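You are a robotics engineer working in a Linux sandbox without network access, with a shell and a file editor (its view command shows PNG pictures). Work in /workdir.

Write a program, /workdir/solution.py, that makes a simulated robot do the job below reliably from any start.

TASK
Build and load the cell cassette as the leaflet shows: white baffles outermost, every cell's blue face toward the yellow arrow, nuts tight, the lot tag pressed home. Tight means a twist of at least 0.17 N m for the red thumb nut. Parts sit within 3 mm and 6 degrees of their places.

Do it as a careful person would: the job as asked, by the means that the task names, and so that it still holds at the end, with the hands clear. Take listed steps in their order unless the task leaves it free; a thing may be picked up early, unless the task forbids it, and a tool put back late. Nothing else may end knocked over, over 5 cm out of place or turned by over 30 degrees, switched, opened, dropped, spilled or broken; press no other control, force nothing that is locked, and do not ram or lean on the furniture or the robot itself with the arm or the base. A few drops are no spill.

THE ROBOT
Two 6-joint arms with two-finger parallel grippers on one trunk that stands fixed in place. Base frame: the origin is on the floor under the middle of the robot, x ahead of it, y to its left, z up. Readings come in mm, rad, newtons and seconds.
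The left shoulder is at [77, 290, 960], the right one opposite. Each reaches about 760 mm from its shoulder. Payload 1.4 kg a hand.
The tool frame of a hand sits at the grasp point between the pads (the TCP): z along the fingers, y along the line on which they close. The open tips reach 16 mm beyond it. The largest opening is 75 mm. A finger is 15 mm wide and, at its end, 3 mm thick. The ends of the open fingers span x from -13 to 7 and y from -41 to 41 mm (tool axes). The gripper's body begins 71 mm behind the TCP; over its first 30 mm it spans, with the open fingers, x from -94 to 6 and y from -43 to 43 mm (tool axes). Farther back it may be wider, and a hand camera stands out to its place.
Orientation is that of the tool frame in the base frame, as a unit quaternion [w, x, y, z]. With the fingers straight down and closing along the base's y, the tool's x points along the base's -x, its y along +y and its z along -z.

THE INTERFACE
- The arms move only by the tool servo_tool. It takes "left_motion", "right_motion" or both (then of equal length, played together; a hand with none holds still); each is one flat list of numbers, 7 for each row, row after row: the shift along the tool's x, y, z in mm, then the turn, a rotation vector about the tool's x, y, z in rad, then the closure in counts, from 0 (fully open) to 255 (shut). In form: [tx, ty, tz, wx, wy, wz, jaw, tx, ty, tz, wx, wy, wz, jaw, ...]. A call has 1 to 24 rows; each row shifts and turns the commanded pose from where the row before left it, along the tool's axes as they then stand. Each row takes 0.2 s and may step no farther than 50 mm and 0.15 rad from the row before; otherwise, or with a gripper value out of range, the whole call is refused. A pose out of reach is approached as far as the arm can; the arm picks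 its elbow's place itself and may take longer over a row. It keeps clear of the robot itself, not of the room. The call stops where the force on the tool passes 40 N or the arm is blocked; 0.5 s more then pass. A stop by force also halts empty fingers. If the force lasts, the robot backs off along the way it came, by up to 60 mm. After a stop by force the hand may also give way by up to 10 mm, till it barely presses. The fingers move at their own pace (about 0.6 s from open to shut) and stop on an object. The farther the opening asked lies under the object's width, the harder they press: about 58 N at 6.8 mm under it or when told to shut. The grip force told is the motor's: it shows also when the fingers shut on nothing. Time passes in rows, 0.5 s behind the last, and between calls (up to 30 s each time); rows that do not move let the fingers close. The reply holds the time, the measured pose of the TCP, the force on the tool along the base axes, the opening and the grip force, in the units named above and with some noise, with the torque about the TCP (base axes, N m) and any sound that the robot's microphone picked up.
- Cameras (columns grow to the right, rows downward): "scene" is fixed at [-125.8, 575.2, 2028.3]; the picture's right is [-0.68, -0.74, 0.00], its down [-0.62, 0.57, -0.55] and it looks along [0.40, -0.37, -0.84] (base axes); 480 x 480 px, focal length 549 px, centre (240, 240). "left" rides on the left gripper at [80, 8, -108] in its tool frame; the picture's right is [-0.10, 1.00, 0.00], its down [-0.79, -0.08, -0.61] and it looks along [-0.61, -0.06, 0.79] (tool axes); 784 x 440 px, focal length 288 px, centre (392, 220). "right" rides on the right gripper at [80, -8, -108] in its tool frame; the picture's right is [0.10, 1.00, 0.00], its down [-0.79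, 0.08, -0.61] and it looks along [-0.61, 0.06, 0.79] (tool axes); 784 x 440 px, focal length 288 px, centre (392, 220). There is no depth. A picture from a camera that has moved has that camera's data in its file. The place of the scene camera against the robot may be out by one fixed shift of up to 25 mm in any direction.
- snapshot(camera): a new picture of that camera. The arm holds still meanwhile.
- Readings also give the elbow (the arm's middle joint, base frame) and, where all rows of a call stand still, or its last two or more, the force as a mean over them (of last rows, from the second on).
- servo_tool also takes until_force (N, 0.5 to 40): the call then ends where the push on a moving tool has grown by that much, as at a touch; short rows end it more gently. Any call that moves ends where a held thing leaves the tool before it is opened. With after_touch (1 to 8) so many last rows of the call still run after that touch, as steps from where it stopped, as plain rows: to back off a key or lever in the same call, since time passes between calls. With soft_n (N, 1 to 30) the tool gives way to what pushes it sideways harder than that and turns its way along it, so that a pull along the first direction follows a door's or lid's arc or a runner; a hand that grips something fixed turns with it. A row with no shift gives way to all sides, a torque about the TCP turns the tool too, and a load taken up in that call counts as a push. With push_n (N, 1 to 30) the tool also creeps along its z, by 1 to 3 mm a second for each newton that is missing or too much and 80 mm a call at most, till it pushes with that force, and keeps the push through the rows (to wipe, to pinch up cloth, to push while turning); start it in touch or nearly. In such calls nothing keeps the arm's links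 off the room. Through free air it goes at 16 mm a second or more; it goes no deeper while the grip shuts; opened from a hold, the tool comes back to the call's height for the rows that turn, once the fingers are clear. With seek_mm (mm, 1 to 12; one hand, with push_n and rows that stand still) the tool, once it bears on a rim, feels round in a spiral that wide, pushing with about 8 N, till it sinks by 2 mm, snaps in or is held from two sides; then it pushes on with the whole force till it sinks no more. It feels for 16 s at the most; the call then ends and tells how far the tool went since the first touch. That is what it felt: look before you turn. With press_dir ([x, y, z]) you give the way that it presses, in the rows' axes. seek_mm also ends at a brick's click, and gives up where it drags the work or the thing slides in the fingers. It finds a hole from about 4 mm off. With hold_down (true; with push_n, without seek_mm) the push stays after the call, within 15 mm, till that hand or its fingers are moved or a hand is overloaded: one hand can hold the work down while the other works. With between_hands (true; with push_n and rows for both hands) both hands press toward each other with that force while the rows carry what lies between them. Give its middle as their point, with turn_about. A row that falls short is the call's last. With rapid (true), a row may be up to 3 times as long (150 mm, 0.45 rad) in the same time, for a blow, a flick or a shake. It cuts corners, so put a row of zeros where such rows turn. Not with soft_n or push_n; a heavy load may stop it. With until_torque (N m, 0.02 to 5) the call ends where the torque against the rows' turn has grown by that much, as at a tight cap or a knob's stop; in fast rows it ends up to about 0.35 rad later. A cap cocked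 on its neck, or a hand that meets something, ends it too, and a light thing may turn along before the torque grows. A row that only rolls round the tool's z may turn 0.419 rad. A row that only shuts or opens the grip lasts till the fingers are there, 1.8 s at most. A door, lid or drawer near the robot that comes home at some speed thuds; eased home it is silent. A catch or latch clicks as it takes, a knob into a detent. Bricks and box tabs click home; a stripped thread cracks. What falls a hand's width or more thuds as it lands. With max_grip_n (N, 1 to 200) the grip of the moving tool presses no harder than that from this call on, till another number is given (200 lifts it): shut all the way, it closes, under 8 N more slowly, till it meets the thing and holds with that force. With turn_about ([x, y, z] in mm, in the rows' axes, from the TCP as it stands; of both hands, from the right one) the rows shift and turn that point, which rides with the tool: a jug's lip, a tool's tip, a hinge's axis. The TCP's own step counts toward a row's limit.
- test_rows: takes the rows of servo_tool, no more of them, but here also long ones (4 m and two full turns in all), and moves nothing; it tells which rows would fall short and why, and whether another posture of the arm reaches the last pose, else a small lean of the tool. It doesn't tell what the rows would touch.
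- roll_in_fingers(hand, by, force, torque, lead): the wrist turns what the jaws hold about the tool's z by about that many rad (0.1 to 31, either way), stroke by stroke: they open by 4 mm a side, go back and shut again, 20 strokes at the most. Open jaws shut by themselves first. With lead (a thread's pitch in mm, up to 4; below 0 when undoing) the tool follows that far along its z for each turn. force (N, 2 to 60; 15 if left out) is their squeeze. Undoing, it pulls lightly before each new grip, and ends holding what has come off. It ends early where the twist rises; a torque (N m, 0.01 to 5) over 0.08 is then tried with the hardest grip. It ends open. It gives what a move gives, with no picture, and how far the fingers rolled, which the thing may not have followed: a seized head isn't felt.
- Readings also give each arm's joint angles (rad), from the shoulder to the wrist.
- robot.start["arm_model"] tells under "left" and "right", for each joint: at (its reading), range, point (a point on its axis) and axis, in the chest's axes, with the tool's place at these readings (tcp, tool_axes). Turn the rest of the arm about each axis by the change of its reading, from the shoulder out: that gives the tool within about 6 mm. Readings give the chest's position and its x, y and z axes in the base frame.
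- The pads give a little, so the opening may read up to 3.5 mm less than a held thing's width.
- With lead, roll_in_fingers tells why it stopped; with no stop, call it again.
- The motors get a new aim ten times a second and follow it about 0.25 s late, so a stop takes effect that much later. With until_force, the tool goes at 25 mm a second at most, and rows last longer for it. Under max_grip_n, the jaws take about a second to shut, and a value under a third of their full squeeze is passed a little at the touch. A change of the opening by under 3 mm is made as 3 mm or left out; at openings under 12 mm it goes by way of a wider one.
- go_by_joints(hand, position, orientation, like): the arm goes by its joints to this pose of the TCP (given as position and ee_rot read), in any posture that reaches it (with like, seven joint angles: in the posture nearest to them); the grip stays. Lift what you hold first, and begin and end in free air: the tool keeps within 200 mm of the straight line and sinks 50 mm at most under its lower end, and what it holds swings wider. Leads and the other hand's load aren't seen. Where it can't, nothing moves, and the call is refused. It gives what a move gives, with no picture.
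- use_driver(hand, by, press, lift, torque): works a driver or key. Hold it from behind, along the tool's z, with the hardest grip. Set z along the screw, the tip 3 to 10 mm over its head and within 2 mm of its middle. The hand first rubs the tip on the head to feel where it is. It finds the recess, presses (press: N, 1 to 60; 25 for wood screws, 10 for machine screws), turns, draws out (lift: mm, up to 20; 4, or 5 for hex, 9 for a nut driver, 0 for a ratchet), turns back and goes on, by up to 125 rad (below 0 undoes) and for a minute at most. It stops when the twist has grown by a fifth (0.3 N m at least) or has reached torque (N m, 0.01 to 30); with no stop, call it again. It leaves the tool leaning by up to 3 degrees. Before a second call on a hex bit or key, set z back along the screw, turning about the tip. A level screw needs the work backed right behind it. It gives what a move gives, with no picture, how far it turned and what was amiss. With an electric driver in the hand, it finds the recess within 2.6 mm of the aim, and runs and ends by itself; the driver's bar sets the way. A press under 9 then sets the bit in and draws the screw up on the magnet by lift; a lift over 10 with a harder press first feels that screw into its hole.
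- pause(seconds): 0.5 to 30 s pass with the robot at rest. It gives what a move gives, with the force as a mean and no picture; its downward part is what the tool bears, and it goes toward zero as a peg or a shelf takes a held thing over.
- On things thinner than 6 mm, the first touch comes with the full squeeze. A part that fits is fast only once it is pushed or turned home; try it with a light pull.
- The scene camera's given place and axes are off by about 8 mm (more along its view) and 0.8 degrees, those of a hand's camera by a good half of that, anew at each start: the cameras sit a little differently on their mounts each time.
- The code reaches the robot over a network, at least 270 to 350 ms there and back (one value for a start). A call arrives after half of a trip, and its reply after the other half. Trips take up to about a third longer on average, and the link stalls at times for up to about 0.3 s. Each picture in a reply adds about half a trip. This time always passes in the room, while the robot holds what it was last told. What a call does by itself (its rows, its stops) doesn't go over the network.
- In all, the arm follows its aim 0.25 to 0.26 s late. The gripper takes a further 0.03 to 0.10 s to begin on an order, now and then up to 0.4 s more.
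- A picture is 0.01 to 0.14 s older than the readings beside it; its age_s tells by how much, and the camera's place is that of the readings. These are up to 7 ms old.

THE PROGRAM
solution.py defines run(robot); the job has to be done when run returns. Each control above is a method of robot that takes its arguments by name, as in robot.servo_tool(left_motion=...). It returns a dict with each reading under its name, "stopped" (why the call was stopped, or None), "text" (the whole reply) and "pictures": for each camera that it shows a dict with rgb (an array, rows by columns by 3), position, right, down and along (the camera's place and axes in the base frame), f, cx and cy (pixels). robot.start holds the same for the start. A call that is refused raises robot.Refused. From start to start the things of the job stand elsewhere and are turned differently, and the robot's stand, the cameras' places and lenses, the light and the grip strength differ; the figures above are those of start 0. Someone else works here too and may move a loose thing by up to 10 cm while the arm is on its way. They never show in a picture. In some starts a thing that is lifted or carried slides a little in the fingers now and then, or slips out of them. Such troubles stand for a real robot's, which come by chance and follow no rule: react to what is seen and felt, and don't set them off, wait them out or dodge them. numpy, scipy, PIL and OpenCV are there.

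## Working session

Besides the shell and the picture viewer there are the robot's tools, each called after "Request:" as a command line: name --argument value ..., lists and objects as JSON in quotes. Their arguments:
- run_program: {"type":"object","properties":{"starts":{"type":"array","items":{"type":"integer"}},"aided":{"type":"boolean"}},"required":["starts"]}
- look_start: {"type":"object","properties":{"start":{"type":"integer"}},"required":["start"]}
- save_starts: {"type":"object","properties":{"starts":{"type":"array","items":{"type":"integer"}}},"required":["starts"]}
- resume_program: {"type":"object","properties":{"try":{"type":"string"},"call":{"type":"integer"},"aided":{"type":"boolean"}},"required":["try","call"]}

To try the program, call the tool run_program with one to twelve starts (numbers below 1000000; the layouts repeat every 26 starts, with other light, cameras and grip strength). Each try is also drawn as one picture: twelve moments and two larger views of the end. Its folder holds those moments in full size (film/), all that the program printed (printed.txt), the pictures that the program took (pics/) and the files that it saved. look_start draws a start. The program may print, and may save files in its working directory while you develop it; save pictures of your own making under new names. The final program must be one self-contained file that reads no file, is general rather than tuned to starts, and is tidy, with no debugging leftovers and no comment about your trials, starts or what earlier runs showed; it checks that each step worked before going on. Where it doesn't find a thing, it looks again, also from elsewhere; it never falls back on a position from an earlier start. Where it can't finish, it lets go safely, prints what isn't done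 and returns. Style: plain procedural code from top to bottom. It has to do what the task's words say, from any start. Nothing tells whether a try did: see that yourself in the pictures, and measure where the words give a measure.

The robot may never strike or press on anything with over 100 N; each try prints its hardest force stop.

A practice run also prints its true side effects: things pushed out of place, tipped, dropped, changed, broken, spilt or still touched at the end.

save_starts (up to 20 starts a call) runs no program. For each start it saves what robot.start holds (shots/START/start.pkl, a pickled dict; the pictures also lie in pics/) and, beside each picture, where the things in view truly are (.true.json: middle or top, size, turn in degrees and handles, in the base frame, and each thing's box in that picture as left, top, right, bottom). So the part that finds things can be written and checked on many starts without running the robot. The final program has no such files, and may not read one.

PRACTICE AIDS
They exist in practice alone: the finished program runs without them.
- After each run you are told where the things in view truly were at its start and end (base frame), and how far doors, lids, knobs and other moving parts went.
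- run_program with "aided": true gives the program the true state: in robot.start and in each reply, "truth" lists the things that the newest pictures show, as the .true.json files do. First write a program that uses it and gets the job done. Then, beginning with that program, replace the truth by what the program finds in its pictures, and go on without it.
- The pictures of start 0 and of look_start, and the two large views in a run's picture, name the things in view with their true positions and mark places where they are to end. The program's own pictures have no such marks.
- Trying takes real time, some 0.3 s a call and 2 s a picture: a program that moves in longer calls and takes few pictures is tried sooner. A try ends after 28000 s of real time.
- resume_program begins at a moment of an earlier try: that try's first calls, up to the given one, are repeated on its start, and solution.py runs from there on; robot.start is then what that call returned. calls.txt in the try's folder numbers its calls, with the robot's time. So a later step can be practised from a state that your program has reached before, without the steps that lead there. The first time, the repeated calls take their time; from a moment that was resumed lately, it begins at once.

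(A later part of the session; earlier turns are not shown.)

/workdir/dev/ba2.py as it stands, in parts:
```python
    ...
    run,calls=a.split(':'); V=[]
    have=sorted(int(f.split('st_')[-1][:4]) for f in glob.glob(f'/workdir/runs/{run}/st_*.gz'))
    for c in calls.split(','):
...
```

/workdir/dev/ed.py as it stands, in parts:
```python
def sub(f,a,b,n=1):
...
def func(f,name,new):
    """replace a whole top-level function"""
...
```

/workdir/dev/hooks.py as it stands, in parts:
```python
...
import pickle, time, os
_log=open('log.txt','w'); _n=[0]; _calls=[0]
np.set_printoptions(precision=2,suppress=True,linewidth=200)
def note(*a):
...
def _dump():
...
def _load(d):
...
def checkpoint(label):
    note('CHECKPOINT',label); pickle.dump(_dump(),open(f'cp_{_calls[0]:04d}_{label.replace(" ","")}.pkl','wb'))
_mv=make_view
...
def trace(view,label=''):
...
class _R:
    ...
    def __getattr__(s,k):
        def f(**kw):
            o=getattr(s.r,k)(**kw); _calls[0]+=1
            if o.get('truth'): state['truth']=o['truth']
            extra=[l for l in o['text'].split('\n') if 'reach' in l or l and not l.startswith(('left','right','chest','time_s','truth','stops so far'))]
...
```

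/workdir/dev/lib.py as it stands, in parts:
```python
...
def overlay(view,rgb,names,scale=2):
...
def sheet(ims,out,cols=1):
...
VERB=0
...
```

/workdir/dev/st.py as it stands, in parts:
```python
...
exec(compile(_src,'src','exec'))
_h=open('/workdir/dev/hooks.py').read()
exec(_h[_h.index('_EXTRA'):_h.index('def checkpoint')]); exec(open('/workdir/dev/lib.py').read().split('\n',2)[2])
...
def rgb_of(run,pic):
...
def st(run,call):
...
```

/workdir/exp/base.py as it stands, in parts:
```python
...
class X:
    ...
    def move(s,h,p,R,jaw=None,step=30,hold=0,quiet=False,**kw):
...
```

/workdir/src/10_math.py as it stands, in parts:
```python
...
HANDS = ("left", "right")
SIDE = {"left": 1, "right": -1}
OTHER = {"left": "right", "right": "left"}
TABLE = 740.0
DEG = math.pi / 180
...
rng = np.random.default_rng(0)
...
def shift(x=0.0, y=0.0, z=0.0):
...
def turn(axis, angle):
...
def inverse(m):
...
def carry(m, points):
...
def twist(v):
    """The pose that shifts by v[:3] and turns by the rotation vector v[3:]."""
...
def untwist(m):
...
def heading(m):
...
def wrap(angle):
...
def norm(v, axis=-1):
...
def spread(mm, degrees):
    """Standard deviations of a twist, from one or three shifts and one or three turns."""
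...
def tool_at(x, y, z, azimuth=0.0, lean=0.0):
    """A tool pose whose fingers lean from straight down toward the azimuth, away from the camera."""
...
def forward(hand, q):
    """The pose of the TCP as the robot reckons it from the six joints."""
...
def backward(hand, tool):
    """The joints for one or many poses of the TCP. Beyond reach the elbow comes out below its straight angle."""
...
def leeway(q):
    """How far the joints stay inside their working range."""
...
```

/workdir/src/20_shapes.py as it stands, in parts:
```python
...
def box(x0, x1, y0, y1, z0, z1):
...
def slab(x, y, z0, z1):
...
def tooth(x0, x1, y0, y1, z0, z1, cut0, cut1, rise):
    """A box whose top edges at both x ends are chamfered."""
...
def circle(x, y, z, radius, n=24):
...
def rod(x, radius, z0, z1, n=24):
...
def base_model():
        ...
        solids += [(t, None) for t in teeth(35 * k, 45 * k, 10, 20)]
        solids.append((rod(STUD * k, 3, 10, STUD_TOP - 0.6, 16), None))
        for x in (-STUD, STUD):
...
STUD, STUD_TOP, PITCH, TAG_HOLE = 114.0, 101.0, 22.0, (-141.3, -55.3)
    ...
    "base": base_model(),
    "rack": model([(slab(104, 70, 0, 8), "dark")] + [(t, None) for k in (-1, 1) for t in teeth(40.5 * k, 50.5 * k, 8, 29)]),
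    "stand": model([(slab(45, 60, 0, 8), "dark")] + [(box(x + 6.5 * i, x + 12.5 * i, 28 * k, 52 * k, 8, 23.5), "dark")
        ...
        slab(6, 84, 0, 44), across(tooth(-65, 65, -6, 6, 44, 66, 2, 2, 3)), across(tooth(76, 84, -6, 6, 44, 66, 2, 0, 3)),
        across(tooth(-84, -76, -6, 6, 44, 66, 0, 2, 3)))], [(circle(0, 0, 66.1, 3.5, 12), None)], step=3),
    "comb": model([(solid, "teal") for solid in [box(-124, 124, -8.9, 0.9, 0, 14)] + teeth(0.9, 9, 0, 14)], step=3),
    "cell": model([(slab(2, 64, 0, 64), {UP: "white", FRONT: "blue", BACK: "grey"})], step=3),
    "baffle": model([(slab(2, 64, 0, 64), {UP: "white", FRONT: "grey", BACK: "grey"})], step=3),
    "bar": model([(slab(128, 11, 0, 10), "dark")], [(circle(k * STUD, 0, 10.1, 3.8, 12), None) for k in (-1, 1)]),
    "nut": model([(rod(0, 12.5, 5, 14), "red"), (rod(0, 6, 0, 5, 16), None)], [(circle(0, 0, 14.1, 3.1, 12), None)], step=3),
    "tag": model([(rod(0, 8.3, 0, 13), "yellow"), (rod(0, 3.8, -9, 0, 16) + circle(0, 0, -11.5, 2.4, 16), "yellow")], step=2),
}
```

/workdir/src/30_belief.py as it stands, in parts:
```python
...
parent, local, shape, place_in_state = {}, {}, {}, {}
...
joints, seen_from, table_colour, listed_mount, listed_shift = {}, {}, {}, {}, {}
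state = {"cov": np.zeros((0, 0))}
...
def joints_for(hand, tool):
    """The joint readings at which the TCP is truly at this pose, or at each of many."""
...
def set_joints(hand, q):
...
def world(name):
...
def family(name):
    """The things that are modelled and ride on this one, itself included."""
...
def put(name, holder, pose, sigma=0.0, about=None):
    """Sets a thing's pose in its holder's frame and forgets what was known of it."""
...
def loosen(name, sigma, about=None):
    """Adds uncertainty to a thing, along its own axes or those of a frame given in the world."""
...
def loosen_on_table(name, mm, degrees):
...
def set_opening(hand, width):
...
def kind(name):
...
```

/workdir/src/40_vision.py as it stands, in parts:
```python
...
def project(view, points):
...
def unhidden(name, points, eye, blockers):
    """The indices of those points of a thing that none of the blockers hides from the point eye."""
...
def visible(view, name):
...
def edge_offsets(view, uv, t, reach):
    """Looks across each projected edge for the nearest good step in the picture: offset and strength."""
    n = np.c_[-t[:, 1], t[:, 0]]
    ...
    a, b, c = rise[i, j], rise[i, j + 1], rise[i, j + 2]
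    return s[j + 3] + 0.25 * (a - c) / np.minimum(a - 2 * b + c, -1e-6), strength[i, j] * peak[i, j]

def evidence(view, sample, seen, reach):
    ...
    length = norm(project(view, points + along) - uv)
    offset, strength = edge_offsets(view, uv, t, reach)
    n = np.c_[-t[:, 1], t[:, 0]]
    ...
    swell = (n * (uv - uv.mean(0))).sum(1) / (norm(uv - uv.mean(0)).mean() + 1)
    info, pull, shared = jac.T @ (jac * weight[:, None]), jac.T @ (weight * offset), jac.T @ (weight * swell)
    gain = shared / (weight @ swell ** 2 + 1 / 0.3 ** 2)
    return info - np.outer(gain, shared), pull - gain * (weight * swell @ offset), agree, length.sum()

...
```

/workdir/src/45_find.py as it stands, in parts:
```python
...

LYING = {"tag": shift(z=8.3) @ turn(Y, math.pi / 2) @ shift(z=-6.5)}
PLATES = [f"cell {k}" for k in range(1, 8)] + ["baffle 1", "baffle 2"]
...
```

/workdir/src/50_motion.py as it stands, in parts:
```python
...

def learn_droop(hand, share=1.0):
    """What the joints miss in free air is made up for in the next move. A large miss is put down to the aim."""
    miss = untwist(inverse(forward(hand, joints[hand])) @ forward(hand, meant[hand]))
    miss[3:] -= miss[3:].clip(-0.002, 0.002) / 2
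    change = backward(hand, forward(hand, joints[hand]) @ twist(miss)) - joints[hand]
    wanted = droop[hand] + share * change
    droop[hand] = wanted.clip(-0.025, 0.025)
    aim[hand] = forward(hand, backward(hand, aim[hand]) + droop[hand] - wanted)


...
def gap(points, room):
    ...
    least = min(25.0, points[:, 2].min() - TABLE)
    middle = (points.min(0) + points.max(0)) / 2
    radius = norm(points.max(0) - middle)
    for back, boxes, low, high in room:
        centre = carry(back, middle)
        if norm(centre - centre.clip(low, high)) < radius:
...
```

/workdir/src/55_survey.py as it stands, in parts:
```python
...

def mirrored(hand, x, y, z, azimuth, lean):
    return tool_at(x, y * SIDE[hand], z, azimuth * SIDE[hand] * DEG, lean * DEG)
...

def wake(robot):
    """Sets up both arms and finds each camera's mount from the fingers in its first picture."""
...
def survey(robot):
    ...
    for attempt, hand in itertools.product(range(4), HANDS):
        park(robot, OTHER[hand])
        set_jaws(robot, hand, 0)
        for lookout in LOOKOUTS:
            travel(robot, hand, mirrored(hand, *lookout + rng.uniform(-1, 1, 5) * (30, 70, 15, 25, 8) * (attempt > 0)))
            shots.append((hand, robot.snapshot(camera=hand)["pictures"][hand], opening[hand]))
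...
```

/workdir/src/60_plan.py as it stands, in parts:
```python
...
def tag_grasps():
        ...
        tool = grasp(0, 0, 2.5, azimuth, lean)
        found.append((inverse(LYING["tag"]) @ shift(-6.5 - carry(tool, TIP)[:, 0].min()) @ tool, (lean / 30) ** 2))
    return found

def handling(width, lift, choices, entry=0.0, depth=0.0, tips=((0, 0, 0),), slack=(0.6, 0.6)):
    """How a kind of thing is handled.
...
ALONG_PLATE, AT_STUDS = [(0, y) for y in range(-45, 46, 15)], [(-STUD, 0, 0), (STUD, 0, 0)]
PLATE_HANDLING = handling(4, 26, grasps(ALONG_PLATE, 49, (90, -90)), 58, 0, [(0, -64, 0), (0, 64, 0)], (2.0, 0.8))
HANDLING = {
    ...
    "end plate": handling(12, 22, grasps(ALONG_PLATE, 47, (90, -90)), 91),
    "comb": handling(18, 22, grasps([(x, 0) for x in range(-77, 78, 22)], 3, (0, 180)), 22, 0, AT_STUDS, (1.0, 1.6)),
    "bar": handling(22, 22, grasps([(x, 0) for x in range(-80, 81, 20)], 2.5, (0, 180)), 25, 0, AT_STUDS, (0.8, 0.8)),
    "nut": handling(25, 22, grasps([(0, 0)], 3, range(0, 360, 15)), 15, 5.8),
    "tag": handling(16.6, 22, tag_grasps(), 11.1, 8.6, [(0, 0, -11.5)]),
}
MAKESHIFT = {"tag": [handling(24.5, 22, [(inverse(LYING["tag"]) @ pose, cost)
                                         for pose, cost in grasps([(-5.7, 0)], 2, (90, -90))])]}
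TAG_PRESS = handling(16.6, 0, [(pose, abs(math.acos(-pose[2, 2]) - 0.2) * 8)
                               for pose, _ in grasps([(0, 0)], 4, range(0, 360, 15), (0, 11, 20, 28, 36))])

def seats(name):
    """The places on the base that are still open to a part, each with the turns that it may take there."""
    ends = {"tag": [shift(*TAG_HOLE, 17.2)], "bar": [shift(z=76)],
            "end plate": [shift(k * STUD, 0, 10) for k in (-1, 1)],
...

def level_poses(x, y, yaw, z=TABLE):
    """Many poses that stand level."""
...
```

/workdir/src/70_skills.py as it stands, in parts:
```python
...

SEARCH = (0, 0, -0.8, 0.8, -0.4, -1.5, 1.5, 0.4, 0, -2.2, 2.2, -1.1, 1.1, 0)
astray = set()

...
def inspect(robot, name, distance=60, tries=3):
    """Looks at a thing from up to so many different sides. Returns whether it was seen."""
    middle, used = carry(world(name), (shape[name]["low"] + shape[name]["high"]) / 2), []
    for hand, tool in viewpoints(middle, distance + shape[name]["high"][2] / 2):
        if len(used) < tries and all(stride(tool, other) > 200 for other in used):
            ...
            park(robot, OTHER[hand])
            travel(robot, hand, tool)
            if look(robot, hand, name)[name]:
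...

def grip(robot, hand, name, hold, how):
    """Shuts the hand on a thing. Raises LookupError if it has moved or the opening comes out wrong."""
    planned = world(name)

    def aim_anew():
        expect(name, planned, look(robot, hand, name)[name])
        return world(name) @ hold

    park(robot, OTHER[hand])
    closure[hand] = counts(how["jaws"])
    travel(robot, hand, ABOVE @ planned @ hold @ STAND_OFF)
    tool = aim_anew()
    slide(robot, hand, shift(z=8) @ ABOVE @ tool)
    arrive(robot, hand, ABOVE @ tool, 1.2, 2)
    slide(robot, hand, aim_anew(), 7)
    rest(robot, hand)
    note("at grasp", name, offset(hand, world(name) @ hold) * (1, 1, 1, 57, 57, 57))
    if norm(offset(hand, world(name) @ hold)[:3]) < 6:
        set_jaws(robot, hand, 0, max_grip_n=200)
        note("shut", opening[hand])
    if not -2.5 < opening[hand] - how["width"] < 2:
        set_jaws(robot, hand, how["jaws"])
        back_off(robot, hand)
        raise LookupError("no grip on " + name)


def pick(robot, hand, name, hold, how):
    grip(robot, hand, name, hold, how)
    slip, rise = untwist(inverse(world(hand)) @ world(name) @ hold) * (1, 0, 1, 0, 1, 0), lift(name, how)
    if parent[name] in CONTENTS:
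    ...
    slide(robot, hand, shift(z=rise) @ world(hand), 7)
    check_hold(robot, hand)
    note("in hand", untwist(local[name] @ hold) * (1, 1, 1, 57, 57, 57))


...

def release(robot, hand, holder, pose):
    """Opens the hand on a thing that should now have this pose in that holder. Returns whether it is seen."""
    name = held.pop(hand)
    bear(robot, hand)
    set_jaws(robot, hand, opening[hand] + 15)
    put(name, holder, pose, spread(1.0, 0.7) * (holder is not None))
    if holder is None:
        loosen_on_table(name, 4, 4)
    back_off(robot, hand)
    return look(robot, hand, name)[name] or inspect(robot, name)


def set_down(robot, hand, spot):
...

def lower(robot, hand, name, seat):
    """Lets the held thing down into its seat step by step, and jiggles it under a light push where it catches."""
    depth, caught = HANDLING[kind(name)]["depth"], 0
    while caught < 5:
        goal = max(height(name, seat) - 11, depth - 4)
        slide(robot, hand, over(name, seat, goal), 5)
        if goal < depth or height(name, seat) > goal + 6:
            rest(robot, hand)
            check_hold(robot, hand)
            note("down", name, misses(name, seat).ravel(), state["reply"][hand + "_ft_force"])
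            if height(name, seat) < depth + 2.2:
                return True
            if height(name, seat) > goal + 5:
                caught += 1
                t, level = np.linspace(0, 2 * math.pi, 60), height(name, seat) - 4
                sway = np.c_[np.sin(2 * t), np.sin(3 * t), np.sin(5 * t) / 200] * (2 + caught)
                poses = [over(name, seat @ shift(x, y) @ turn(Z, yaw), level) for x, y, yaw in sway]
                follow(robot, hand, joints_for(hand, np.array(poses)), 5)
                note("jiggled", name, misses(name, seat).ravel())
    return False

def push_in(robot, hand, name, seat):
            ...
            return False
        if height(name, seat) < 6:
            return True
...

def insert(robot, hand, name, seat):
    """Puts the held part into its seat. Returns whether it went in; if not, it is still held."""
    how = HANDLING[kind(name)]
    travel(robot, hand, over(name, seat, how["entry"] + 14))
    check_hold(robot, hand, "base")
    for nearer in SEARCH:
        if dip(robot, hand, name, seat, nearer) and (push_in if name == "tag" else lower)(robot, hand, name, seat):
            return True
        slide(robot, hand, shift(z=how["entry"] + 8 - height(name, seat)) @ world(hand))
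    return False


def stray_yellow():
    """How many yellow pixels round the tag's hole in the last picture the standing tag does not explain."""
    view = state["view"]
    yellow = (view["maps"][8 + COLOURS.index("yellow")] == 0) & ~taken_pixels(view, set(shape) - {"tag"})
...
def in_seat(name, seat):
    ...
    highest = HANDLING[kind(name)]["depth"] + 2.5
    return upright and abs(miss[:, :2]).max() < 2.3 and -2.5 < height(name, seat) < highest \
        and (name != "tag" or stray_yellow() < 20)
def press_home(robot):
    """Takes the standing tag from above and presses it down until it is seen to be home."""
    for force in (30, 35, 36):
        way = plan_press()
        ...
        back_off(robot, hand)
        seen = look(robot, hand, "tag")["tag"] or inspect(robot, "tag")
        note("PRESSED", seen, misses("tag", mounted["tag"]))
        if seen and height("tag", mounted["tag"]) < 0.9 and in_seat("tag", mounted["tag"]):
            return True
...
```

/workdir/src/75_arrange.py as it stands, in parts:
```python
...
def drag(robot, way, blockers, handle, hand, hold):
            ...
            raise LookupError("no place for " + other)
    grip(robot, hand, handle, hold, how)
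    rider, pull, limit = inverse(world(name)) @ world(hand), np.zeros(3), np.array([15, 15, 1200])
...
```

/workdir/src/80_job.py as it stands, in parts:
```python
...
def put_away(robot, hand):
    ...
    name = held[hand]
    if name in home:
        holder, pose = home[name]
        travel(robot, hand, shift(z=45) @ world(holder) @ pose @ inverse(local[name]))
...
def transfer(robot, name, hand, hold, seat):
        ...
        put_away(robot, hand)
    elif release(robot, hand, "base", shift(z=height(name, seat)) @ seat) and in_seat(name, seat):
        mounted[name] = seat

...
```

```bash
cd /workdir && cat > /tmp/z.py <<'E'
exec(open('/workdir/dev/st.py').read())
ims=[]
for run,c in(('026_start6',21),('026_start6',49),('026_start7',20),('026_start7',47),('026_start0',20),('026_start0',45),('026_start4',20),('026_start4',47)):
    v=st(run,c); take_in(v); uv=project(v,carry(inverse(world(v['hand']+' eye'))@world('tag'),np.zeros(3))); u,w=uv.round().astype(int)
    k=8; crop=v['rgb'][max(0,w-25):w+25,u-25:u+25]; im=cv2.resize(crop,None,fx=k,fy=k,interpolation=cv2.INTER_CUBIC)
    p=project(v,carry(inverse(world(v['hand']+' eye'))@world('tag'),visible(v,'tag')['at']))
    for a,b in p: cv2.circle(im,(int((a-u+25.5)*k),int((b-max(0,w-25)+.5)*k)),2,(255,0,0),-1)
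    ims.append(cv2.resize(im,(400,400))[::-1,::-1])
sheet(ims,'v/a.png',4)
E
python /tmp/z.py
```

```text
(no output)
```

View /workdir/v/a.png

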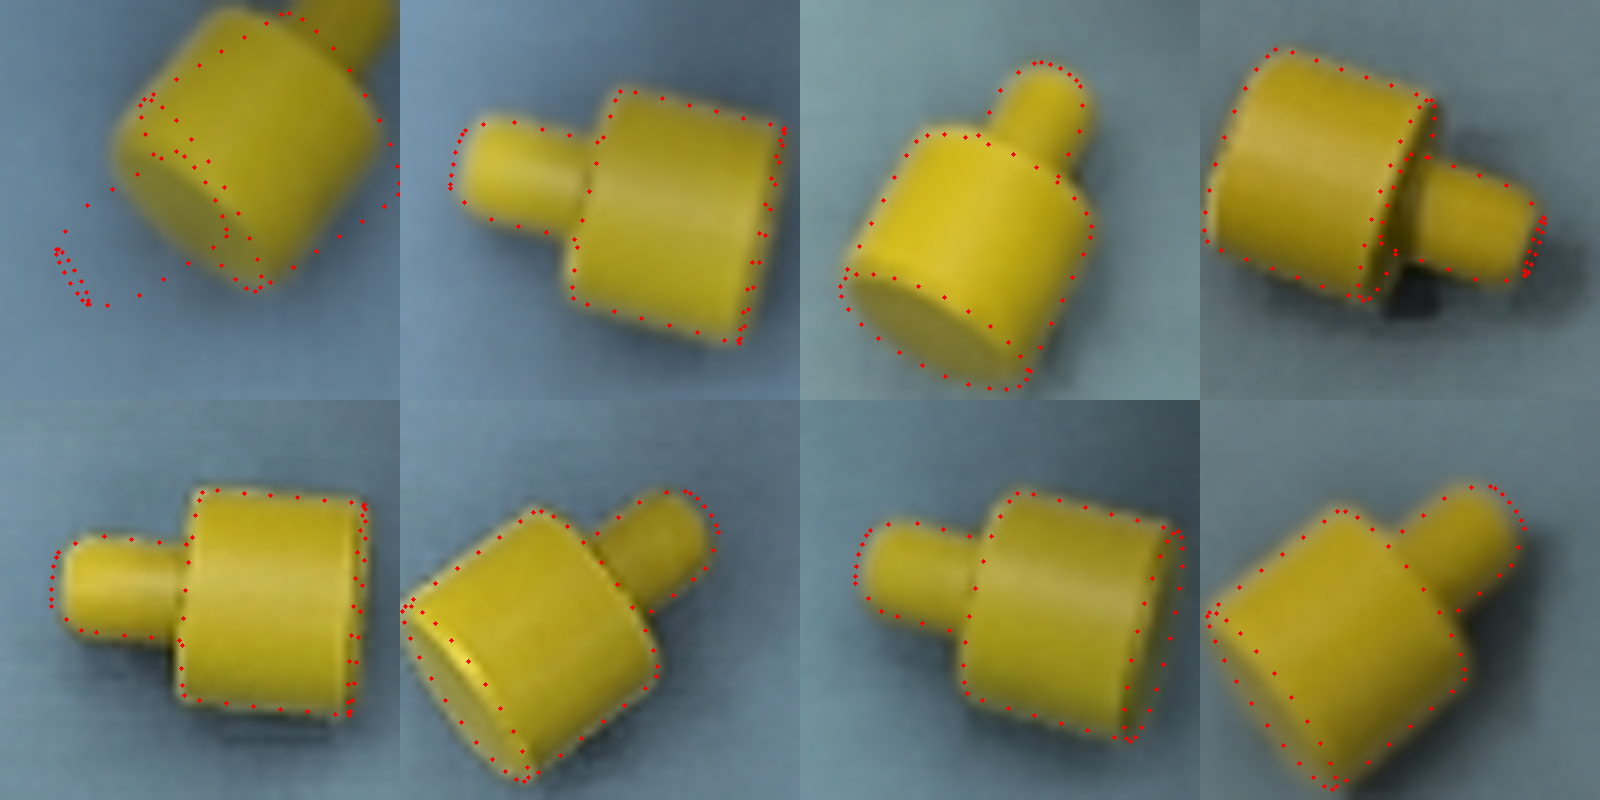

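```bash
cd /workdir && cat dev/ed.py && cat dev/mock.py | head -70
```

```text
def sub(f,a,b,n=1):
    f=f if '/' in f else __import__('glob').glob(f'/workdir/src/{f}*.py')[0]
    s=open(f).read(); assert s.count(a)>=1,(f,a); assert n==0 or s.count(a)==1,('many',f,a); open(f,'w').write(s.replace(a,b))
def func(f,name,new):
    """replace a whole top-level function"""
    import re,glob
    f=glob.glob(f'/workdir/src/{f}*.py')[0]; s=open(f).read()
    m=re.search(r'^def '+name+r'\(.*?(?=\n\n\n|\n?\Z)',s,re.S|re.M); assert m,(f,name)
    s=s[:m.start()]+new.strip('\n')+s[m.end():] if new else s[:m.start()]+s[m.end()+3:]
    open(f,'w').write(s)
import sys,os,pickle,glob
os.makedirs('/tmp/mock',exist_ok=True); os.chdir('/tmp/mock')
exec(compile(open('/workdir/solution.py').read(),'solution.py','exec'))
st=pickle.load(open('/workdir/shots/0/start.pkl','rb')); S=pickle.load(open('/workdir/runs/012_start0/log.pkl','rb'))
class M:
    start=st; Refused=KeyError; n=0
    P={h:read_pose(st,h) for h in HANDS}; w={h:75. for h in HANDS}
    def rep(s):
        o={'stopped':None,'text':'','time_s':0}
        for h in HANDS:
            q=Rotation.from_matrix(s.P[h][:3,:3]).as_quat(); o[h+'_position']=s.P[h][:3,3]; o[h+'_ee_rot']=q[[3,0,1,2]]; o[h+'_grip_width']=s.w[h]
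        return o
    def servo_tool(s,**k):
        for h in HANDS:
            R=np.array(k.get(h+'_motion',[])).reshape(-1,7); assert len(R)<=24
            for r in R: assert norm(r[:3])<=50 and norm(r[3:6])<=.15,r; s.P[h]=s.P[h]@twist(r[:6]); s.w[h]=75*(1-r[6]/255)
        return s.rep()
    def pause(s,**k): return s.rep()
    def snapshot(s,camera):
        s.n+=1; return {'text':'','pictures':{camera:S[(2,3,1,0)[s.n%4-1]+4*(camera=='right')]}}
run(M())
```

```bash
cd /workdir && cat > /tmp/e.py <<'E'
exec(open('/workdir/dev/ed.py').read())
# models
func('20','teeth','''
def teeth(y0, y1, z0, z1, end=100.0, bevel=3):
    """A row of teeth that leaves nine slots."""
    return [tooth(max(22 * k + 2.5, -end), min(22 * k + 19.5, end), y0, y1, z0, z1,
                  3 if k > -5 else bevel, 3 if k < 4 else bevel, 4) for k in range(-5, 5)]
''')
sub('20','STUD_TOP - 0.6','STUD_TOP - 0.9')
sub('20','teeth(40.5 * k, 50.5 * k, 8, 29)]),','teeth(40 * k, 50 * k, 8, 30, bevel=0)]),')
sub('20','[(circle(0, 0, 66.1, 3.5, 12), None)]','[(circle(0, 0, 66.1, 3.8, 12), None)]')
sub('20','[box(-124, 124, -8.9, 0.9, 0, 14)] + teeth(0.9, 9, 0, 14)]','[box(-124, 124, -8.9, 0.6, 0, 14)] + teeth(0.6, 9, 0, 14, 101.5)]')
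sub('20','slab(2, 64, 0, 64)','slab(1.5, 64, 0, 64)',0)
sub('20','(rod(0, 6, 0, 5, 16), None)], [(circle(0, 0, 14.1, 3.1, 12), None)]','(rod(0, 6.5, 0, 5, 16), None)], [(circle(0, 0, 14.1, 3.7, 12), None)]')
sub('20','[(rod(0, 8.3, 0, 13), "yellow"), (rod(0, 3.8, -9, 0, 16) + circle(0, 0, -11.5, 2.4, 16), "yellow")], step=2),',
 '[(rod(0, 8.4, 0.3, 13.7), "yellow"), (rod(0, 3.8, -9, 0.3, 16) + circle(0, 0, -10, 3, 16), "yellow")], step=2),')
sub('45','shift(z=8.3) @ turn(Y, math.pi / 2) @ shift(z=-6.5)','shift(z=8.5) @ turn(Y, math.pi / 2) @ shift(z=-7)')
sub('60','shift(-6.5 - carry','shift(-7 - carry')
sub('60','tag_grasps(), 11.1, 8.6, [(0, 0, -11.5)])','tag_grasps(), 10, 7.5, [(0, 0, -10)], (0.8, 0.8))')
sub('60','handling(24.5, 22,','handling(24, 22,'); sub('60','grasps([(-5.7, 0)], 2,','grasps([(-5, 0)], 2,')
sub('60','shift(*TAG_HOLE, 17.2)','shift(*TAG_HOLE, 16)')
sub('60','PLATE_HANDLING = handling(4, 26, grasps(ALONG_PLATE, 49, (90, -90)), 58, 0, [(0, -64, 0), (0, 64, 0)], (2.0, 0.8))',
 'PLATE_HANDLING = handling(3, 28, grasps(ALONG_PLATE, 49, (90, -90)), 58, 0, [(0, -64, 0), (0, 64, 0)], (2.0, 1.1))')
sub('60','slack=(0.6, 0.6))','slack=(1.1, 1.1))'); sub('60','AT_STUDS, (1.0, 1.6))','AT_STUDS, (1.2, 1.6))'); sub('60','AT_STUDS, (0.8, 0.8))','AT_STUDS)')
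sub('60','grasps([(0, 0)], 4, range(0, 360, 15), (0, 11','grasps([(0, 0)], 5, range(0, 360, 15), (0, 11')
# bloom
sub('40','''"""Looks across each projected edge for the nearest good step in the picture: offset and strength."""''',
 '''"""Looks across each projected edge for the nearest good step in the picture: offset, strength and contrast.

    Blur moves a step toward its darker side by about a pixel times the contrast; that is taken off.
    """''')
sub('40','''    return s[j + 3] + 0.25 * (a - c) / np.minimum(a - 2 * b + c, -1e-6), strength[i, j] * peak[i, j]''',
'''    before, after = strip[i, j].mean(1), strip[i, j + 6].mean(1)
    contrast = (before - after) / (before + after + 10)
    return s[j + 3] + 0.25 * (a - c) / np.minimum(a - 2 * b + c, -1e-6) - contrast, strength[i, j] * peak[i, j], contrast''')
sub('40','offset, strength = edge_offsets','offset, strength, contrast = edge_offsets')
sub('40','''    info, pull, shared = jac.T @ (jac * weight[:, None]), jac.T @ (weight * offset), jac.T @ (weight * swell)
    gain = shared / (weight @ swell ** 2 + 1 / 0.3 ** 2)
    return info - np.outer(gain, shared), pull - gain * (weight * swell @ offset), agree, length.sum()''',
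'''    jac = np.c_[jac, 0.25 * swell, 0.4 * contrast]
    info, pull = jac.T @ (jac * weight[:, None]), jac.T @ (weight * offset)
    gain = info[:6, 6:] @ np.linalg.inv(info[6:, 6:] + np.eye(2))
    return info[:6, :6] - gain @ info[6:, :6], pull[:6] - gain @ pull[6:], agree, length.sum()''')
# motion
func('50','learn_droop','''
def learn_droop(hand, share=1.0):
    """What the joints miss in free air is made up for in the next move. Returns what is too large for that."""
    miss = untwist(inverse(forward(hand, joints[hand])) @ forward(hand, meant[hand]))
    miss[3:] -= miss[3:].clip(-0.002, 0.002) / 2
    wanted = droop[hand] + share * (backward(hand, forward(hand, joints[hand]) @ twist(miss)) - joints[hand])
    droop[hand] = wanted.clip(-0.025, 0.025)
    return wanted - droop[hand]
''')
func('50','travel','''
def elbow_room(hand, q):
    """How far, seen from above, an arm at these joints stays from the other arm."""
    lines = []
    for arm, at in ((hand, q), (OTHER[hand], joints[OTHER[hand]])):
        wrist, *ends = carry(forward(arm, at), [(-44, 0, -166), (0, 0, 0), (70, 0, -110)])[:, :2]
        lines.append(np.r_[np.linspace((60, 300 * SIDE[arm]), wrist, 10), ends])
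    return norm(lines[0][:, None] - lines[1]).min()


def mirrored(hand, x, y, z, azimuth, lean):
    return tool_at(x, y * SIDE[hand], z, azimuth * SIDE[hand] * DEG, lean * DEG)


def park(robot, hand):
    """Takes a hand out to its own side, unless it is there."""
    pose = mirrored(hand, 330, 460, 970, 0, 5)
    if stride(world(hand), pose) > 60:
        follow(robot, hand, route(hand, joints_for(hand, pose)))


def travel(robot, hand, pose):
    """Takes a hand to a pose in free air; the other hand makes way. A large miss there is put down to the aim."""
    end = joints_for(hand, pose)
    if not leeway(end) > -0.06:
        raise LookupError("out of reach")
    if min(elbow_room(hand, q) for q in np.linspace(joints[hand], end, 8)) < 170:
        park(robot, OTHER[hand])
    follow(robot, hand, route(hand, end))
    aim[hand] = forward(hand, backward(hand, aim[hand]) - learn_droop(hand))
''')
func('55','mirrored',''); func('55','park','')
sub('55','travel(robot, hand, mirrored(hand, *lookout + rng.uniform(-1, 1, 5) * (30, 70, 15, 25, 8) * (attempt > 0)))','travel(robot, hand, near_lookout(hand, lookout, attempt > 0))')
sub('55','def wake(robot):','''def near_lookout(hand, lookout, scatter):
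    poses = [mirrored(hand, *lookout + d * scatter) for d in rng.uniform(-1, 1, (20, 5)) * (30, 70, 15, 25, 8)]
    return next((pose for pose in poses if leeway(joints_for(hand, pose)) > 0), mirrored(hand, *lookout))


def wake(robot):''')
sub('80','''            park(robot, OTHER[hand])
            travel(robot, hand, mirrored(hand, *lookout + rng.uniform(-1, 1, 5) * (30, 70, 15, 25, 8)))''','''            travel(robot, hand, near_lookout(hand, lookout, 1))''')
# side view
sub('60','def level_poses(','''def middle(name):
    return carry(world(name), (shape[name]["low"] + shape[name]["high"]) / 2)


def side_view(hand, name):
    """A free pose, best the present one, from which a hand's camera sees what the other hand works on from the side."""
    options = [world(hand)]
    for bearing, distance, z, aside, lean in itertools.product(
            (50, 70, 90, 110, 135), (110, 160, 220, 290), (120, 165, 210), (140, 180, 220), (10, 30, 50)):
        a = SIDE[hand] * bearing * DEG
        options.append(tool_at(*middle(name)[:2] + distance * np.array([math.cos(a), math.sin(a)]), TABLE + z,
                               a + aside * DEG, lean * DEG))
    options = np.array(options)
    eyes = options @ local[hand + " eye"]
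    sight = middle(name) - eyes[:, :3, 3]
    cost = norm(sight) / (0.3 + abs(sight @ world(OTHER[hand])[:3, 1]) / norm(sight))
    cost[0] *= 0.65
    room, before = obstacles(hand), joints[hand]
    for k in np.flatnonzero(ease(hand, options) > 0.05)[np.argsort(cost[ease(hand, options) > 0.05])]:
        q = joints_for(hand, options[k])
        if elbow_room(hand, q) > 190 and gap(carry(options[k], hand_points(hand, opening[hand], family(hand))), room) > 20:
            set_joints(hand, q)
            edges = exposed(name, eyes[k, :3, 3], set(shape) - set(family(hand)))["at"]
            rays = carry(inverse(eyes[k]) @ world(name), edges[unhidden(name, edges, eyes[k, :3, 3], family(hand))])
            set_joints(hand, before)
            if (abs(rays[:, :2]) < rays[:, 2:] * (1.15, 0.65)).all(1).sum() > max(12, 0.8 * len(edges)):
                return options[k]
    return None


def level_poses(''')
func('70','look','''
def look(robot, hand, *parts, again=False):
    """Takes a picture and brings all that shows in it up to date, these parts with special care.

    Things may have shifted a little, unless this is another look at the same moment. A thing that
    is not where it was is sought nearby. Returns for each thing whether it was seen.
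    """
    view = state["view"] = picture(robot, hand)
    for name in () if again else lying_about(None):
        loosen_on_table(name, 0.6, 0.3)
        for part in with_contents(name)[1:]:
            loosen(part, spread((0.1, 0.1, 0), 0.05))
    seen = take_in(view)
    for name in lying_about(None):
        if name in astray or (seen[name] is False and (name in map(root, parts) or in_plain_view(view, name))):
            seen[name] = find(view, name, np.inf if name in astray else 130)
            note("SOUGHT", name, seen[name])
        if seen[name]:
            astray.discard(name)
    seen.update({name: confirm(view, name) for name in {*held.values(), *parts} - set(seen)})
    trace(view, "look")
    return seen


def look_from_side(robot, hand, name):
    """Lets the other hand look at what this one works on, since a camera hardly sees shifts along its line of sight."""
    pose = side_view(OTHER[hand], name)
    if pose is None:
        note("NO SIDE VIEW")
        return None
    if stride(world(OTHER[hand]), pose) > 1:
        travel(robot, OTHER[hand], pose)
    before = inverse(world("base")) @ world(name)
    seen = look(robot, OTHER[hand], name, again=True)[name]
    note("side view", name, seen, norm(middle(name) - world(OTHER[hand] + " eye")[:3, 3]), offset(name, world("base") @ before) * (1, 1, 1, 57, 57, 57))
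    return seen
''')
sub('70','''    middle, used = carry(world(name), (shape[name]["low"] + shape[name]["high"]) / 2), []
    for hand, tool in viewpoints(middle, distance''','''    used = []
    for hand, tool in viewpoints(middle(name), distance''')
sub('70','''            park(robot, OTHER[hand])
            travel(robot, hand, tool)''','''            travel(robot, hand, tool)''')
func('70','grip','''
def grip(robot, hand, name, hold, how):
    """Shuts the hand on a thing. Raises LookupError if it has moved or the opening comes out wrong."""
    planned = world(name)

    def aim_anew():
        expect(name, planned, look(robot, hand, name)[name])
        return world(name) @ hold

    closure[hand] = counts(how["jaws"])
    travel(robot, hand, ABOVE @ planned @ hold @ STAND_OFF)
    tool = aim_anew()
    slide(robot, hand, shift(z=8) @ ABOVE @ tool, 14)
    arrive(robot, hand, ABOVE @ tool, 2.0, 2)
    tool = aim_anew()
    for _ in range(3):
        slide(robot, hand, tool, 7)
        note("at grasp", name, offset(hand, tool) * (1, 1, 1, 57, 57, 57))
        if norm(offset(hand, tool)[:3]) < 3:
            break
        learn_droop(hand, 0.6)
    if norm(offset(hand, tool)[:3]) < 6:
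        set_jaws(robot, hand, 0, max_grip_n=200)
        note("shut", opening[hand])
    if is_empty(hand) or not -2.5 < opening[hand] - how["width"] < 2:
        set_jaws(robot, hand, how["jaws"])
        back_off(robot, hand)
        raise LookupError("no grip on " + name)
''')
func('70','release','''
def release(robot, hand, holder, pose):
    """Opens the hand on a thing that should now have this pose in that holder. Returns whether it is seen."""
    name = held.pop(hand)
    bear(robot, hand)
    set_jaws(robot, hand, opening[hand] + 15)
    put(name, holder, pose, spread(1.0, 0.7) * (holder is not None))
    if holder is None:
        loosen_on_table(name, 4, 4)
    back_off(robot, hand)
    return look(robot, hand, name)[name] or inspect(robot, name)
''')
func('70','dip','''
def line_up(robot, hand, name, seat):
    """Brings the held thing just over its seat. Returns whether it is seen to be near enough."""
    how = HANDLING[kind(name)]
    for allowed in (1.1, 1.4, 2.5):
        arrive(robot, hand, over(name, seat, how["entry"] + 3.5), how["slack"].min(), 3)
        check_hold(robot, hand)
        note("hover", name, misses(name, seat).ravel())
        if norm(misses(name, seat)[:, :2] / how["slack"]).max() < allowed:
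            return True
    return False


def jiggle(robot, hand, name, seat, size):
    """Sways a thing that has caught round its seat, under a light push."""
    t, level = np.linspace(0, 2 * math.pi, 60), height(name, seat) - 3.5
    sway = np.c_[np.sin(2 * t), np.sin(3 * t), np.sin(5 * t) / 200] * size
    poses = [over(name, seat @ shift(x, y) @ turn(Z, yaw), level) for x, y, yaw in sway]
    follow(robot, hand, joints_for(hand, np.array(poses)), 5)
    note("jiggled", name, misses(name, seat).ravel())
''')
func('70','lower','''
def lower(robot, hand, name, seat):
    """Lets the held thing down into its seat step by step, jiggling it where it catches. Returns whether it is down."""
    how, sizes = HANDLING[kind(name)], [5.0, 3.5, 2.5]
    while True:
        goal = max(height(name, seat) - 11, how["depth"] - 4)
        slide(robot, hand, over(name, seat, goal), 5)
        if goal < how["depth"] or height(name, seat) > goal + 5:
            rest(robot, hand)
            check_hold(robot, hand)
            if name == "tag":
                look_from_side(robot, hand, name)
            note("down", name, misses(name, seat).ravel(), state["reply"][hand + "_ft_force"])
            if height(name, seat) < how["depth"] + min(2.5, (how["entry"] - how["depth"]) / 2):
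                return True
            if height(name, seat) > goal + 4:
                if not sizes:
                    return False
                jiggle(robot, hand, name, seat, sizes.pop())
''')
sub('70','''        check_hold(robot, hand)
        note("pushed"''','''        check_hold(robot, hand)
        look_from_side(robot, hand, name)
        note("pushed"''')
sub('70','if height(name, seat) < 6:','if height(name, seat) < 5:')
func('70','insert','''
def insert(robot, hand, name, seat):
    """Puts the held part into its seat. Returns whether it went in; if not, it is still held."""
    clear = HANDLING[kind(name)]["entry"] + 14
    travel(robot, hand, over(name, seat, clear))
    for _ in range(4):
        loosen(name, 0.6 * IN_GRIP, world(hand))
        check_hold(robot, hand, "base")
        look_from_side(robot, hand, name)
        if line_up(robot, hand, name, seat) and lower(robot, hand, name, seat) \\
                and (name != "tag" or push_in(robot, hand, name, seat)):
            return True
        slide(robot, hand, shift(z=clear - height(name, seat)) @ world(hand))
    return False
''')
sub('70','SEARCH = (0, 0, -0.8, 0.8, -0.4, -1.5, 1.5, 0.4, 0, -2.2, 2.2, -1.1, 1.1, 0)\n','')
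sub('70','and -2.5 < height(name, seat) < highest','and -5 < height(name, seat) < highest')
sub('70','''        seen = look(robot, hand, "tag")["tag"] or inspect(robot, "tag")
''','''        seen = look(robot, hand, "tag")["tag"] or inspect(robot, "tag")
        look_from_side(robot, hand, "tag")
''')
sub('70','for force in (30, 35, 36):','for force in (28, 33, 35):')
sub('80','''    elif release(robot, hand, "base", shift(z=height(name, seat)) @ seat) and in_seat(name, seat):
        mounted[name] = seat''','''    elif release(robot, hand, "base", shift(z=max(0, height(name, seat))) @ seat):
        if not in_seat(name, seat):
            look_from_side(robot, hand, name)
        if in_seat(name, seat):
            mounted[name] = seat
            if not HANDLING[kind(name)]["depth"]:
                put(name, "base", shift(*misses(name, seat).mean(0)[:2] @ seat[:2, :2].T) @ seat, spread((0.4, 0.4, 0.15), 0.3))''')
sub('80','''    if name in home:
''','''    if name in home and ease(hand, world(home[name][0]) @ home[name][1] @ inverse(local[name]), 45) > 0:
''')
sub('75','''    grip(robot, hand, handle, hold, how)''','''    park(robot, OTHER[hand])
    grip(robot, hand, handle, hold, how)''')
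# hooks
h='/workdir/dev/hooks.py'
sub(h,"note('CHECKPOINT',label);","note('CHECKPOINT',label,'wall',int(time.time()-_t0),'cpu',int(time.process_time())); _last[0]=state['reply']['time_s'];")
sub(h,"_log=open(","_t0=time.time(); _last=[0]; CAP=2400; STEPCAP=330\n_log=open(")
sub(h,"            if o.get('truth')","            if o.get('time_s',0)>min(CAP,_last[0]+STEPCAP): raise SystemError('dev cap')\n            if o.get('truth')")
E
python /tmp/e.py && python build.py && grep -n "def gap" -A 3 src/50_motion.py && sed -i 's/^    middle = (points.min(0) + points.max(0)) \/ 2/    mean = (points.min(0) + points.max(0)) \/ 2/; s/radius = norm(points.max(0) - middle)/radius = norm(points.max(0) - mean)/; s/centre = carry(back, middle)/centre = carry(back, mean)/' src/50_motion.py && grep -n "middle" src/*.py
```

```text
171:def gap(points, room):
172-    """The least distance of the points from the table and the obstacles, up to 25 mm."""
173-    least = min(25.0, points[:, 2].min() - TABLE)
174-    middle = (points.min(0) + points.max(0)) / 2
src/60_plan.py:198:def middle(name):
src/60_plan.py:208:        options.append(tool_at(*middle(name)[:2] + distance * np.array([math.cos(a), math.sin(a)]), TABLE + z,
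src/60_plan.py:212:    sight = middle(name) - eyes[:, :3, 3]
src/70_skills.py:45:    note("side view", name, seen, norm(middle(name) - world(OTHER[hand] + " eye")[:3, 3]), offset(name, world("base") @ before) * (1, 1, 1, 57, 57, 57))
src/70_skills.py:64:    for hand, tool in viewpoints(middle(name), distance + shape[name]["high"][2] / 2):
src/75_arrange.py:47:def courses(name, count, middle, scatter):
src/75_arrange.py:48:    """Random straight ways of a thing to places round the pose middle that only small parts obstruct.
src/75_arrange.py:53:    steps = np.r_[middle[:2, 3] - now[:2], wrap(heading(middle) - now[2])] \
```

```bash
cd /workdir && python - <<'E'
exec(open('/workdir/dev/ed.py').read())
sub('80','shift(*misses(name, seat).mean(0)[:2] @ seat[:2, :2].T) @ seat, spread','seat @ shift(*misses(name, seat).mean(0)[:2]), spread')
sub('75','def courses(name, count, middle, scatter):','def courses(name, count, centre, scatter):'); sub('75','round the pose middle','round the pose centre'); sub('75','np.r_[middle[:2, 3] - now[:2], wrap(heading(middle)','np.r_[centre[:2, 3] - now[:2], wrap(heading(centre)')
sub('60','''    room, before = obstacles(hand), joints[hand]
    for k in np.flatnonzero(ease(hand, options) > 0.05)[np.argsort(cost[ease(hand, options) > 0.05])]:
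        q = joints_for(hand, options[k])
        if elbow_room(hand, q) > 190 and gap(carry(options[k], hand_points(hand, opening[hand], family(hand))), room) > 20:''',
'''    room, before, points = obstacles(hand), joints[hand], hand_points(hand, opening[hand], family(hand))
    for k in np.argsort(cost):
        q = joints_for(hand, options[k])
        if leeway(q) > 0.05 and elbow_room(hand, q) > 190 and gap(carry(options[k], points), room) > 20:''')
E
cat > dev/replay.py <<'E'
"""replay.py run from to : sequential re-estimation over stored pictures with the present code"""
exec(open('/workdir/dev/st.py').read())
run,a,b=sys.argv[1],int(sys.argv[2]),int(sys.argv[3]); VERB=int(os.environ.get('V',0))
calls=[c for c in sorted(int(f.split('st_')[-1][:4]) for f in glob.glob(f'/workdir/runs/{run}/st_*.gz')) if a<=c<=b]
class R:
    def snapshot(s,camera): return {'pictures':{camera:s.pic}}
r=R(); prev=None
def seat_of(n):
    S=seats(n).reshape(-1,4,4); return min(S,key=lambda s:norm(misses(n,s)[:,:2]).sum()+30*abs(wrap(heading(inverse(world('base')@s)@world(n))))*(kind(n) not in('tag','nut')))
for c in calls:
    d=pickle.load(gzip.open(glob.glob(f'/workdir/runs/{run}/st_{c:04d}_*.gz')[0])); h,w=d['args']; r.pic=dict(d['pic']); r.pic['rgb']=rgb_of(run,r.pic)
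    if prev is None: _load(d)
    else:
        for hh,n in d['held'].items():
            if hh not in held:
                mine=_dump(); _load(d); o=prev['parent'][n]; old=(world(o)@prev['local'][n] if o else prev['local'][n]); q=joints_for(hh,old@inverse(local[n])); lo=local[n]; _load(mine); set_joints(hh,q)
                slip=untwist(inverse(world(hh))@world(n)@inverse(lo))*(1,0,1,0,1,0); put(n,hh,twist(slip)@lo,IN_GRIP,world(hh)); held[hh]=n
        for hh,n in list(held.items()):
            if hh not in d['held']: del held[hh]; put(n,d['parent'][n],d['local'][n],spread(1.,.7))
    for hh in HANDS: set_joints(hh,d['joints'][hh]); opening[hh]=d['opening'][hh]; set_opening(hh,opening[hh])
    prev=d; names=list(held.values()) or sys.argv[4:]; t=time.time()
    seen=look(r,h,*names)
    print(c,h,[k for k,v in seen.items() if v is False],*[(n,seen[n],misses(n,seat_of(n)).ravel().round(1).tolist()) for n in names],round(time.time()-t,1))
    if os.environ.get('O'): cv2.imwrite(f'/workdir/v/rp_{c}.jpg',overlay(state['view'],r.pic['rgb'],[n for n in shape if n.split()[0] not in HANDS],2)[...,::-1])
E
export OMP_NUM_THREADS=1 OPENBLAS_NUM_THREADS=1; (python dev/replay.py 026_start4 310 362 "baffle 1" > /tmp/a1 2>&1 & python dev/replay.py 026_start7 457 499 "baffle 1" > /tmp/a2 2>&1; wait); cat /tmp/a1 /tmp/a2
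```

```text
310 left [] ('baffle 1', None, [264.0, 178.1, -1.1, 140.5, 83.7, -1.3]) 0.4
313 right [] ('baffle 1', True, [264.7, 179.7, -1.3, 141.4, 85.9, -1.4]) 1.3
317 right [] ('baffle 1', True, [264.8, 179.9, -1.3, 141.4, 86.0, -1.4]) 1.1
322 right [] ('baffle 1', True, [266.2, 178.2, 20.4, 142.8, 84.0, 19.0]) 1.1
324 right [] ('baffle 1', True, [3.5, -6.7, 71.3, 2.4, -6.7, 69.3]) 0.7
328 right [] ('baffle 1', True, [2.3, -7.5, 69.9, 2.4, -7.6, 72.5]) 0.5
332 right [] ('baffle 1', True, [-0.0, -9.1, 71.8, 0.0, -9.2, 75.5]) 0.5
336 right [] ('baffle 1', True, [0.7, -8.8, 76.9, 0.8, -8.9, 81.9]) 0.5
339 right [] ('baffle 1', True, [1.2, -10.1, 62.8, 1.5, -10.3, 68.1]) 0.6
342 right [] ('baffle 1', True, [0.7, -9.9, 60.4, 1.0, -10.0, 66.0]) 0.5
346 right [] ('baffle 1', True, [-3.0, -10.9, 60.1, -3.5, -11.0, 66.8]) 0.5
351 right [] ('baffle 1', True, [-1.0, -8.1, 60.3, -0.5, -8.3, 66.7]) 0.6
356 right [] ('baffle 1', True, [0.5, -4.0, 52.8, 1.4, -4.3, 60.7]) 0.5
362 right [] ('baffle 1', True, [-0.7, -3.5, 42.4, 1.5, -3.8, 50.9]) 0.8
457 left [] ('baffle 1', None, [275.2, 145.3, -2.5, 150.1, 44.5, -2.3]) 0.4
460 right [] ('baffle 1', True, [275.7, 144.1, -1.3, 150.8, 44.2, -1.2]) 0.7
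464 right [] ('baffle 1', True, [275.8, 144.2, -1.1, 150.9, 44.3, -1.1]) 0.7
469 right [] ('baffle 1', True, [276.0, 145.0, 23.1, 150.9, 44.0, 23.3]) 0.5
472 right [] ('baffle 1', True, [0.6, -4.5, 73.3, 0.7, -4.5, 70.2]) 0.6
476 right [] ('baffle 1', True, [0.5, -3.3, 62.9, 0.6, -3.3, 60.0]) 0.6
479 right [] ('baffle 1', True, [0.5, -3.4, 58.5, 0.4, -3.5, 55.6]) 0.6
484 right [] ('baffle 1', True, [0.9, -4.0, 64.8, 1.0, -4.0, 61.1]) 0.9
487 right [] ('baffle 1', True, [0.4, -3.6, 53.6, 0.3, -3.6, 51.0]) 0.9
494 right [] ('baffle 1', True, [0.3, -3.8, 3.6, -0.1, -3.8, 1.8]) 0.6
499 right [] ('baffle 1', True, [0.3, -0.1, -4.0, 0.1, -0.1, -3.9]) 0.9
```

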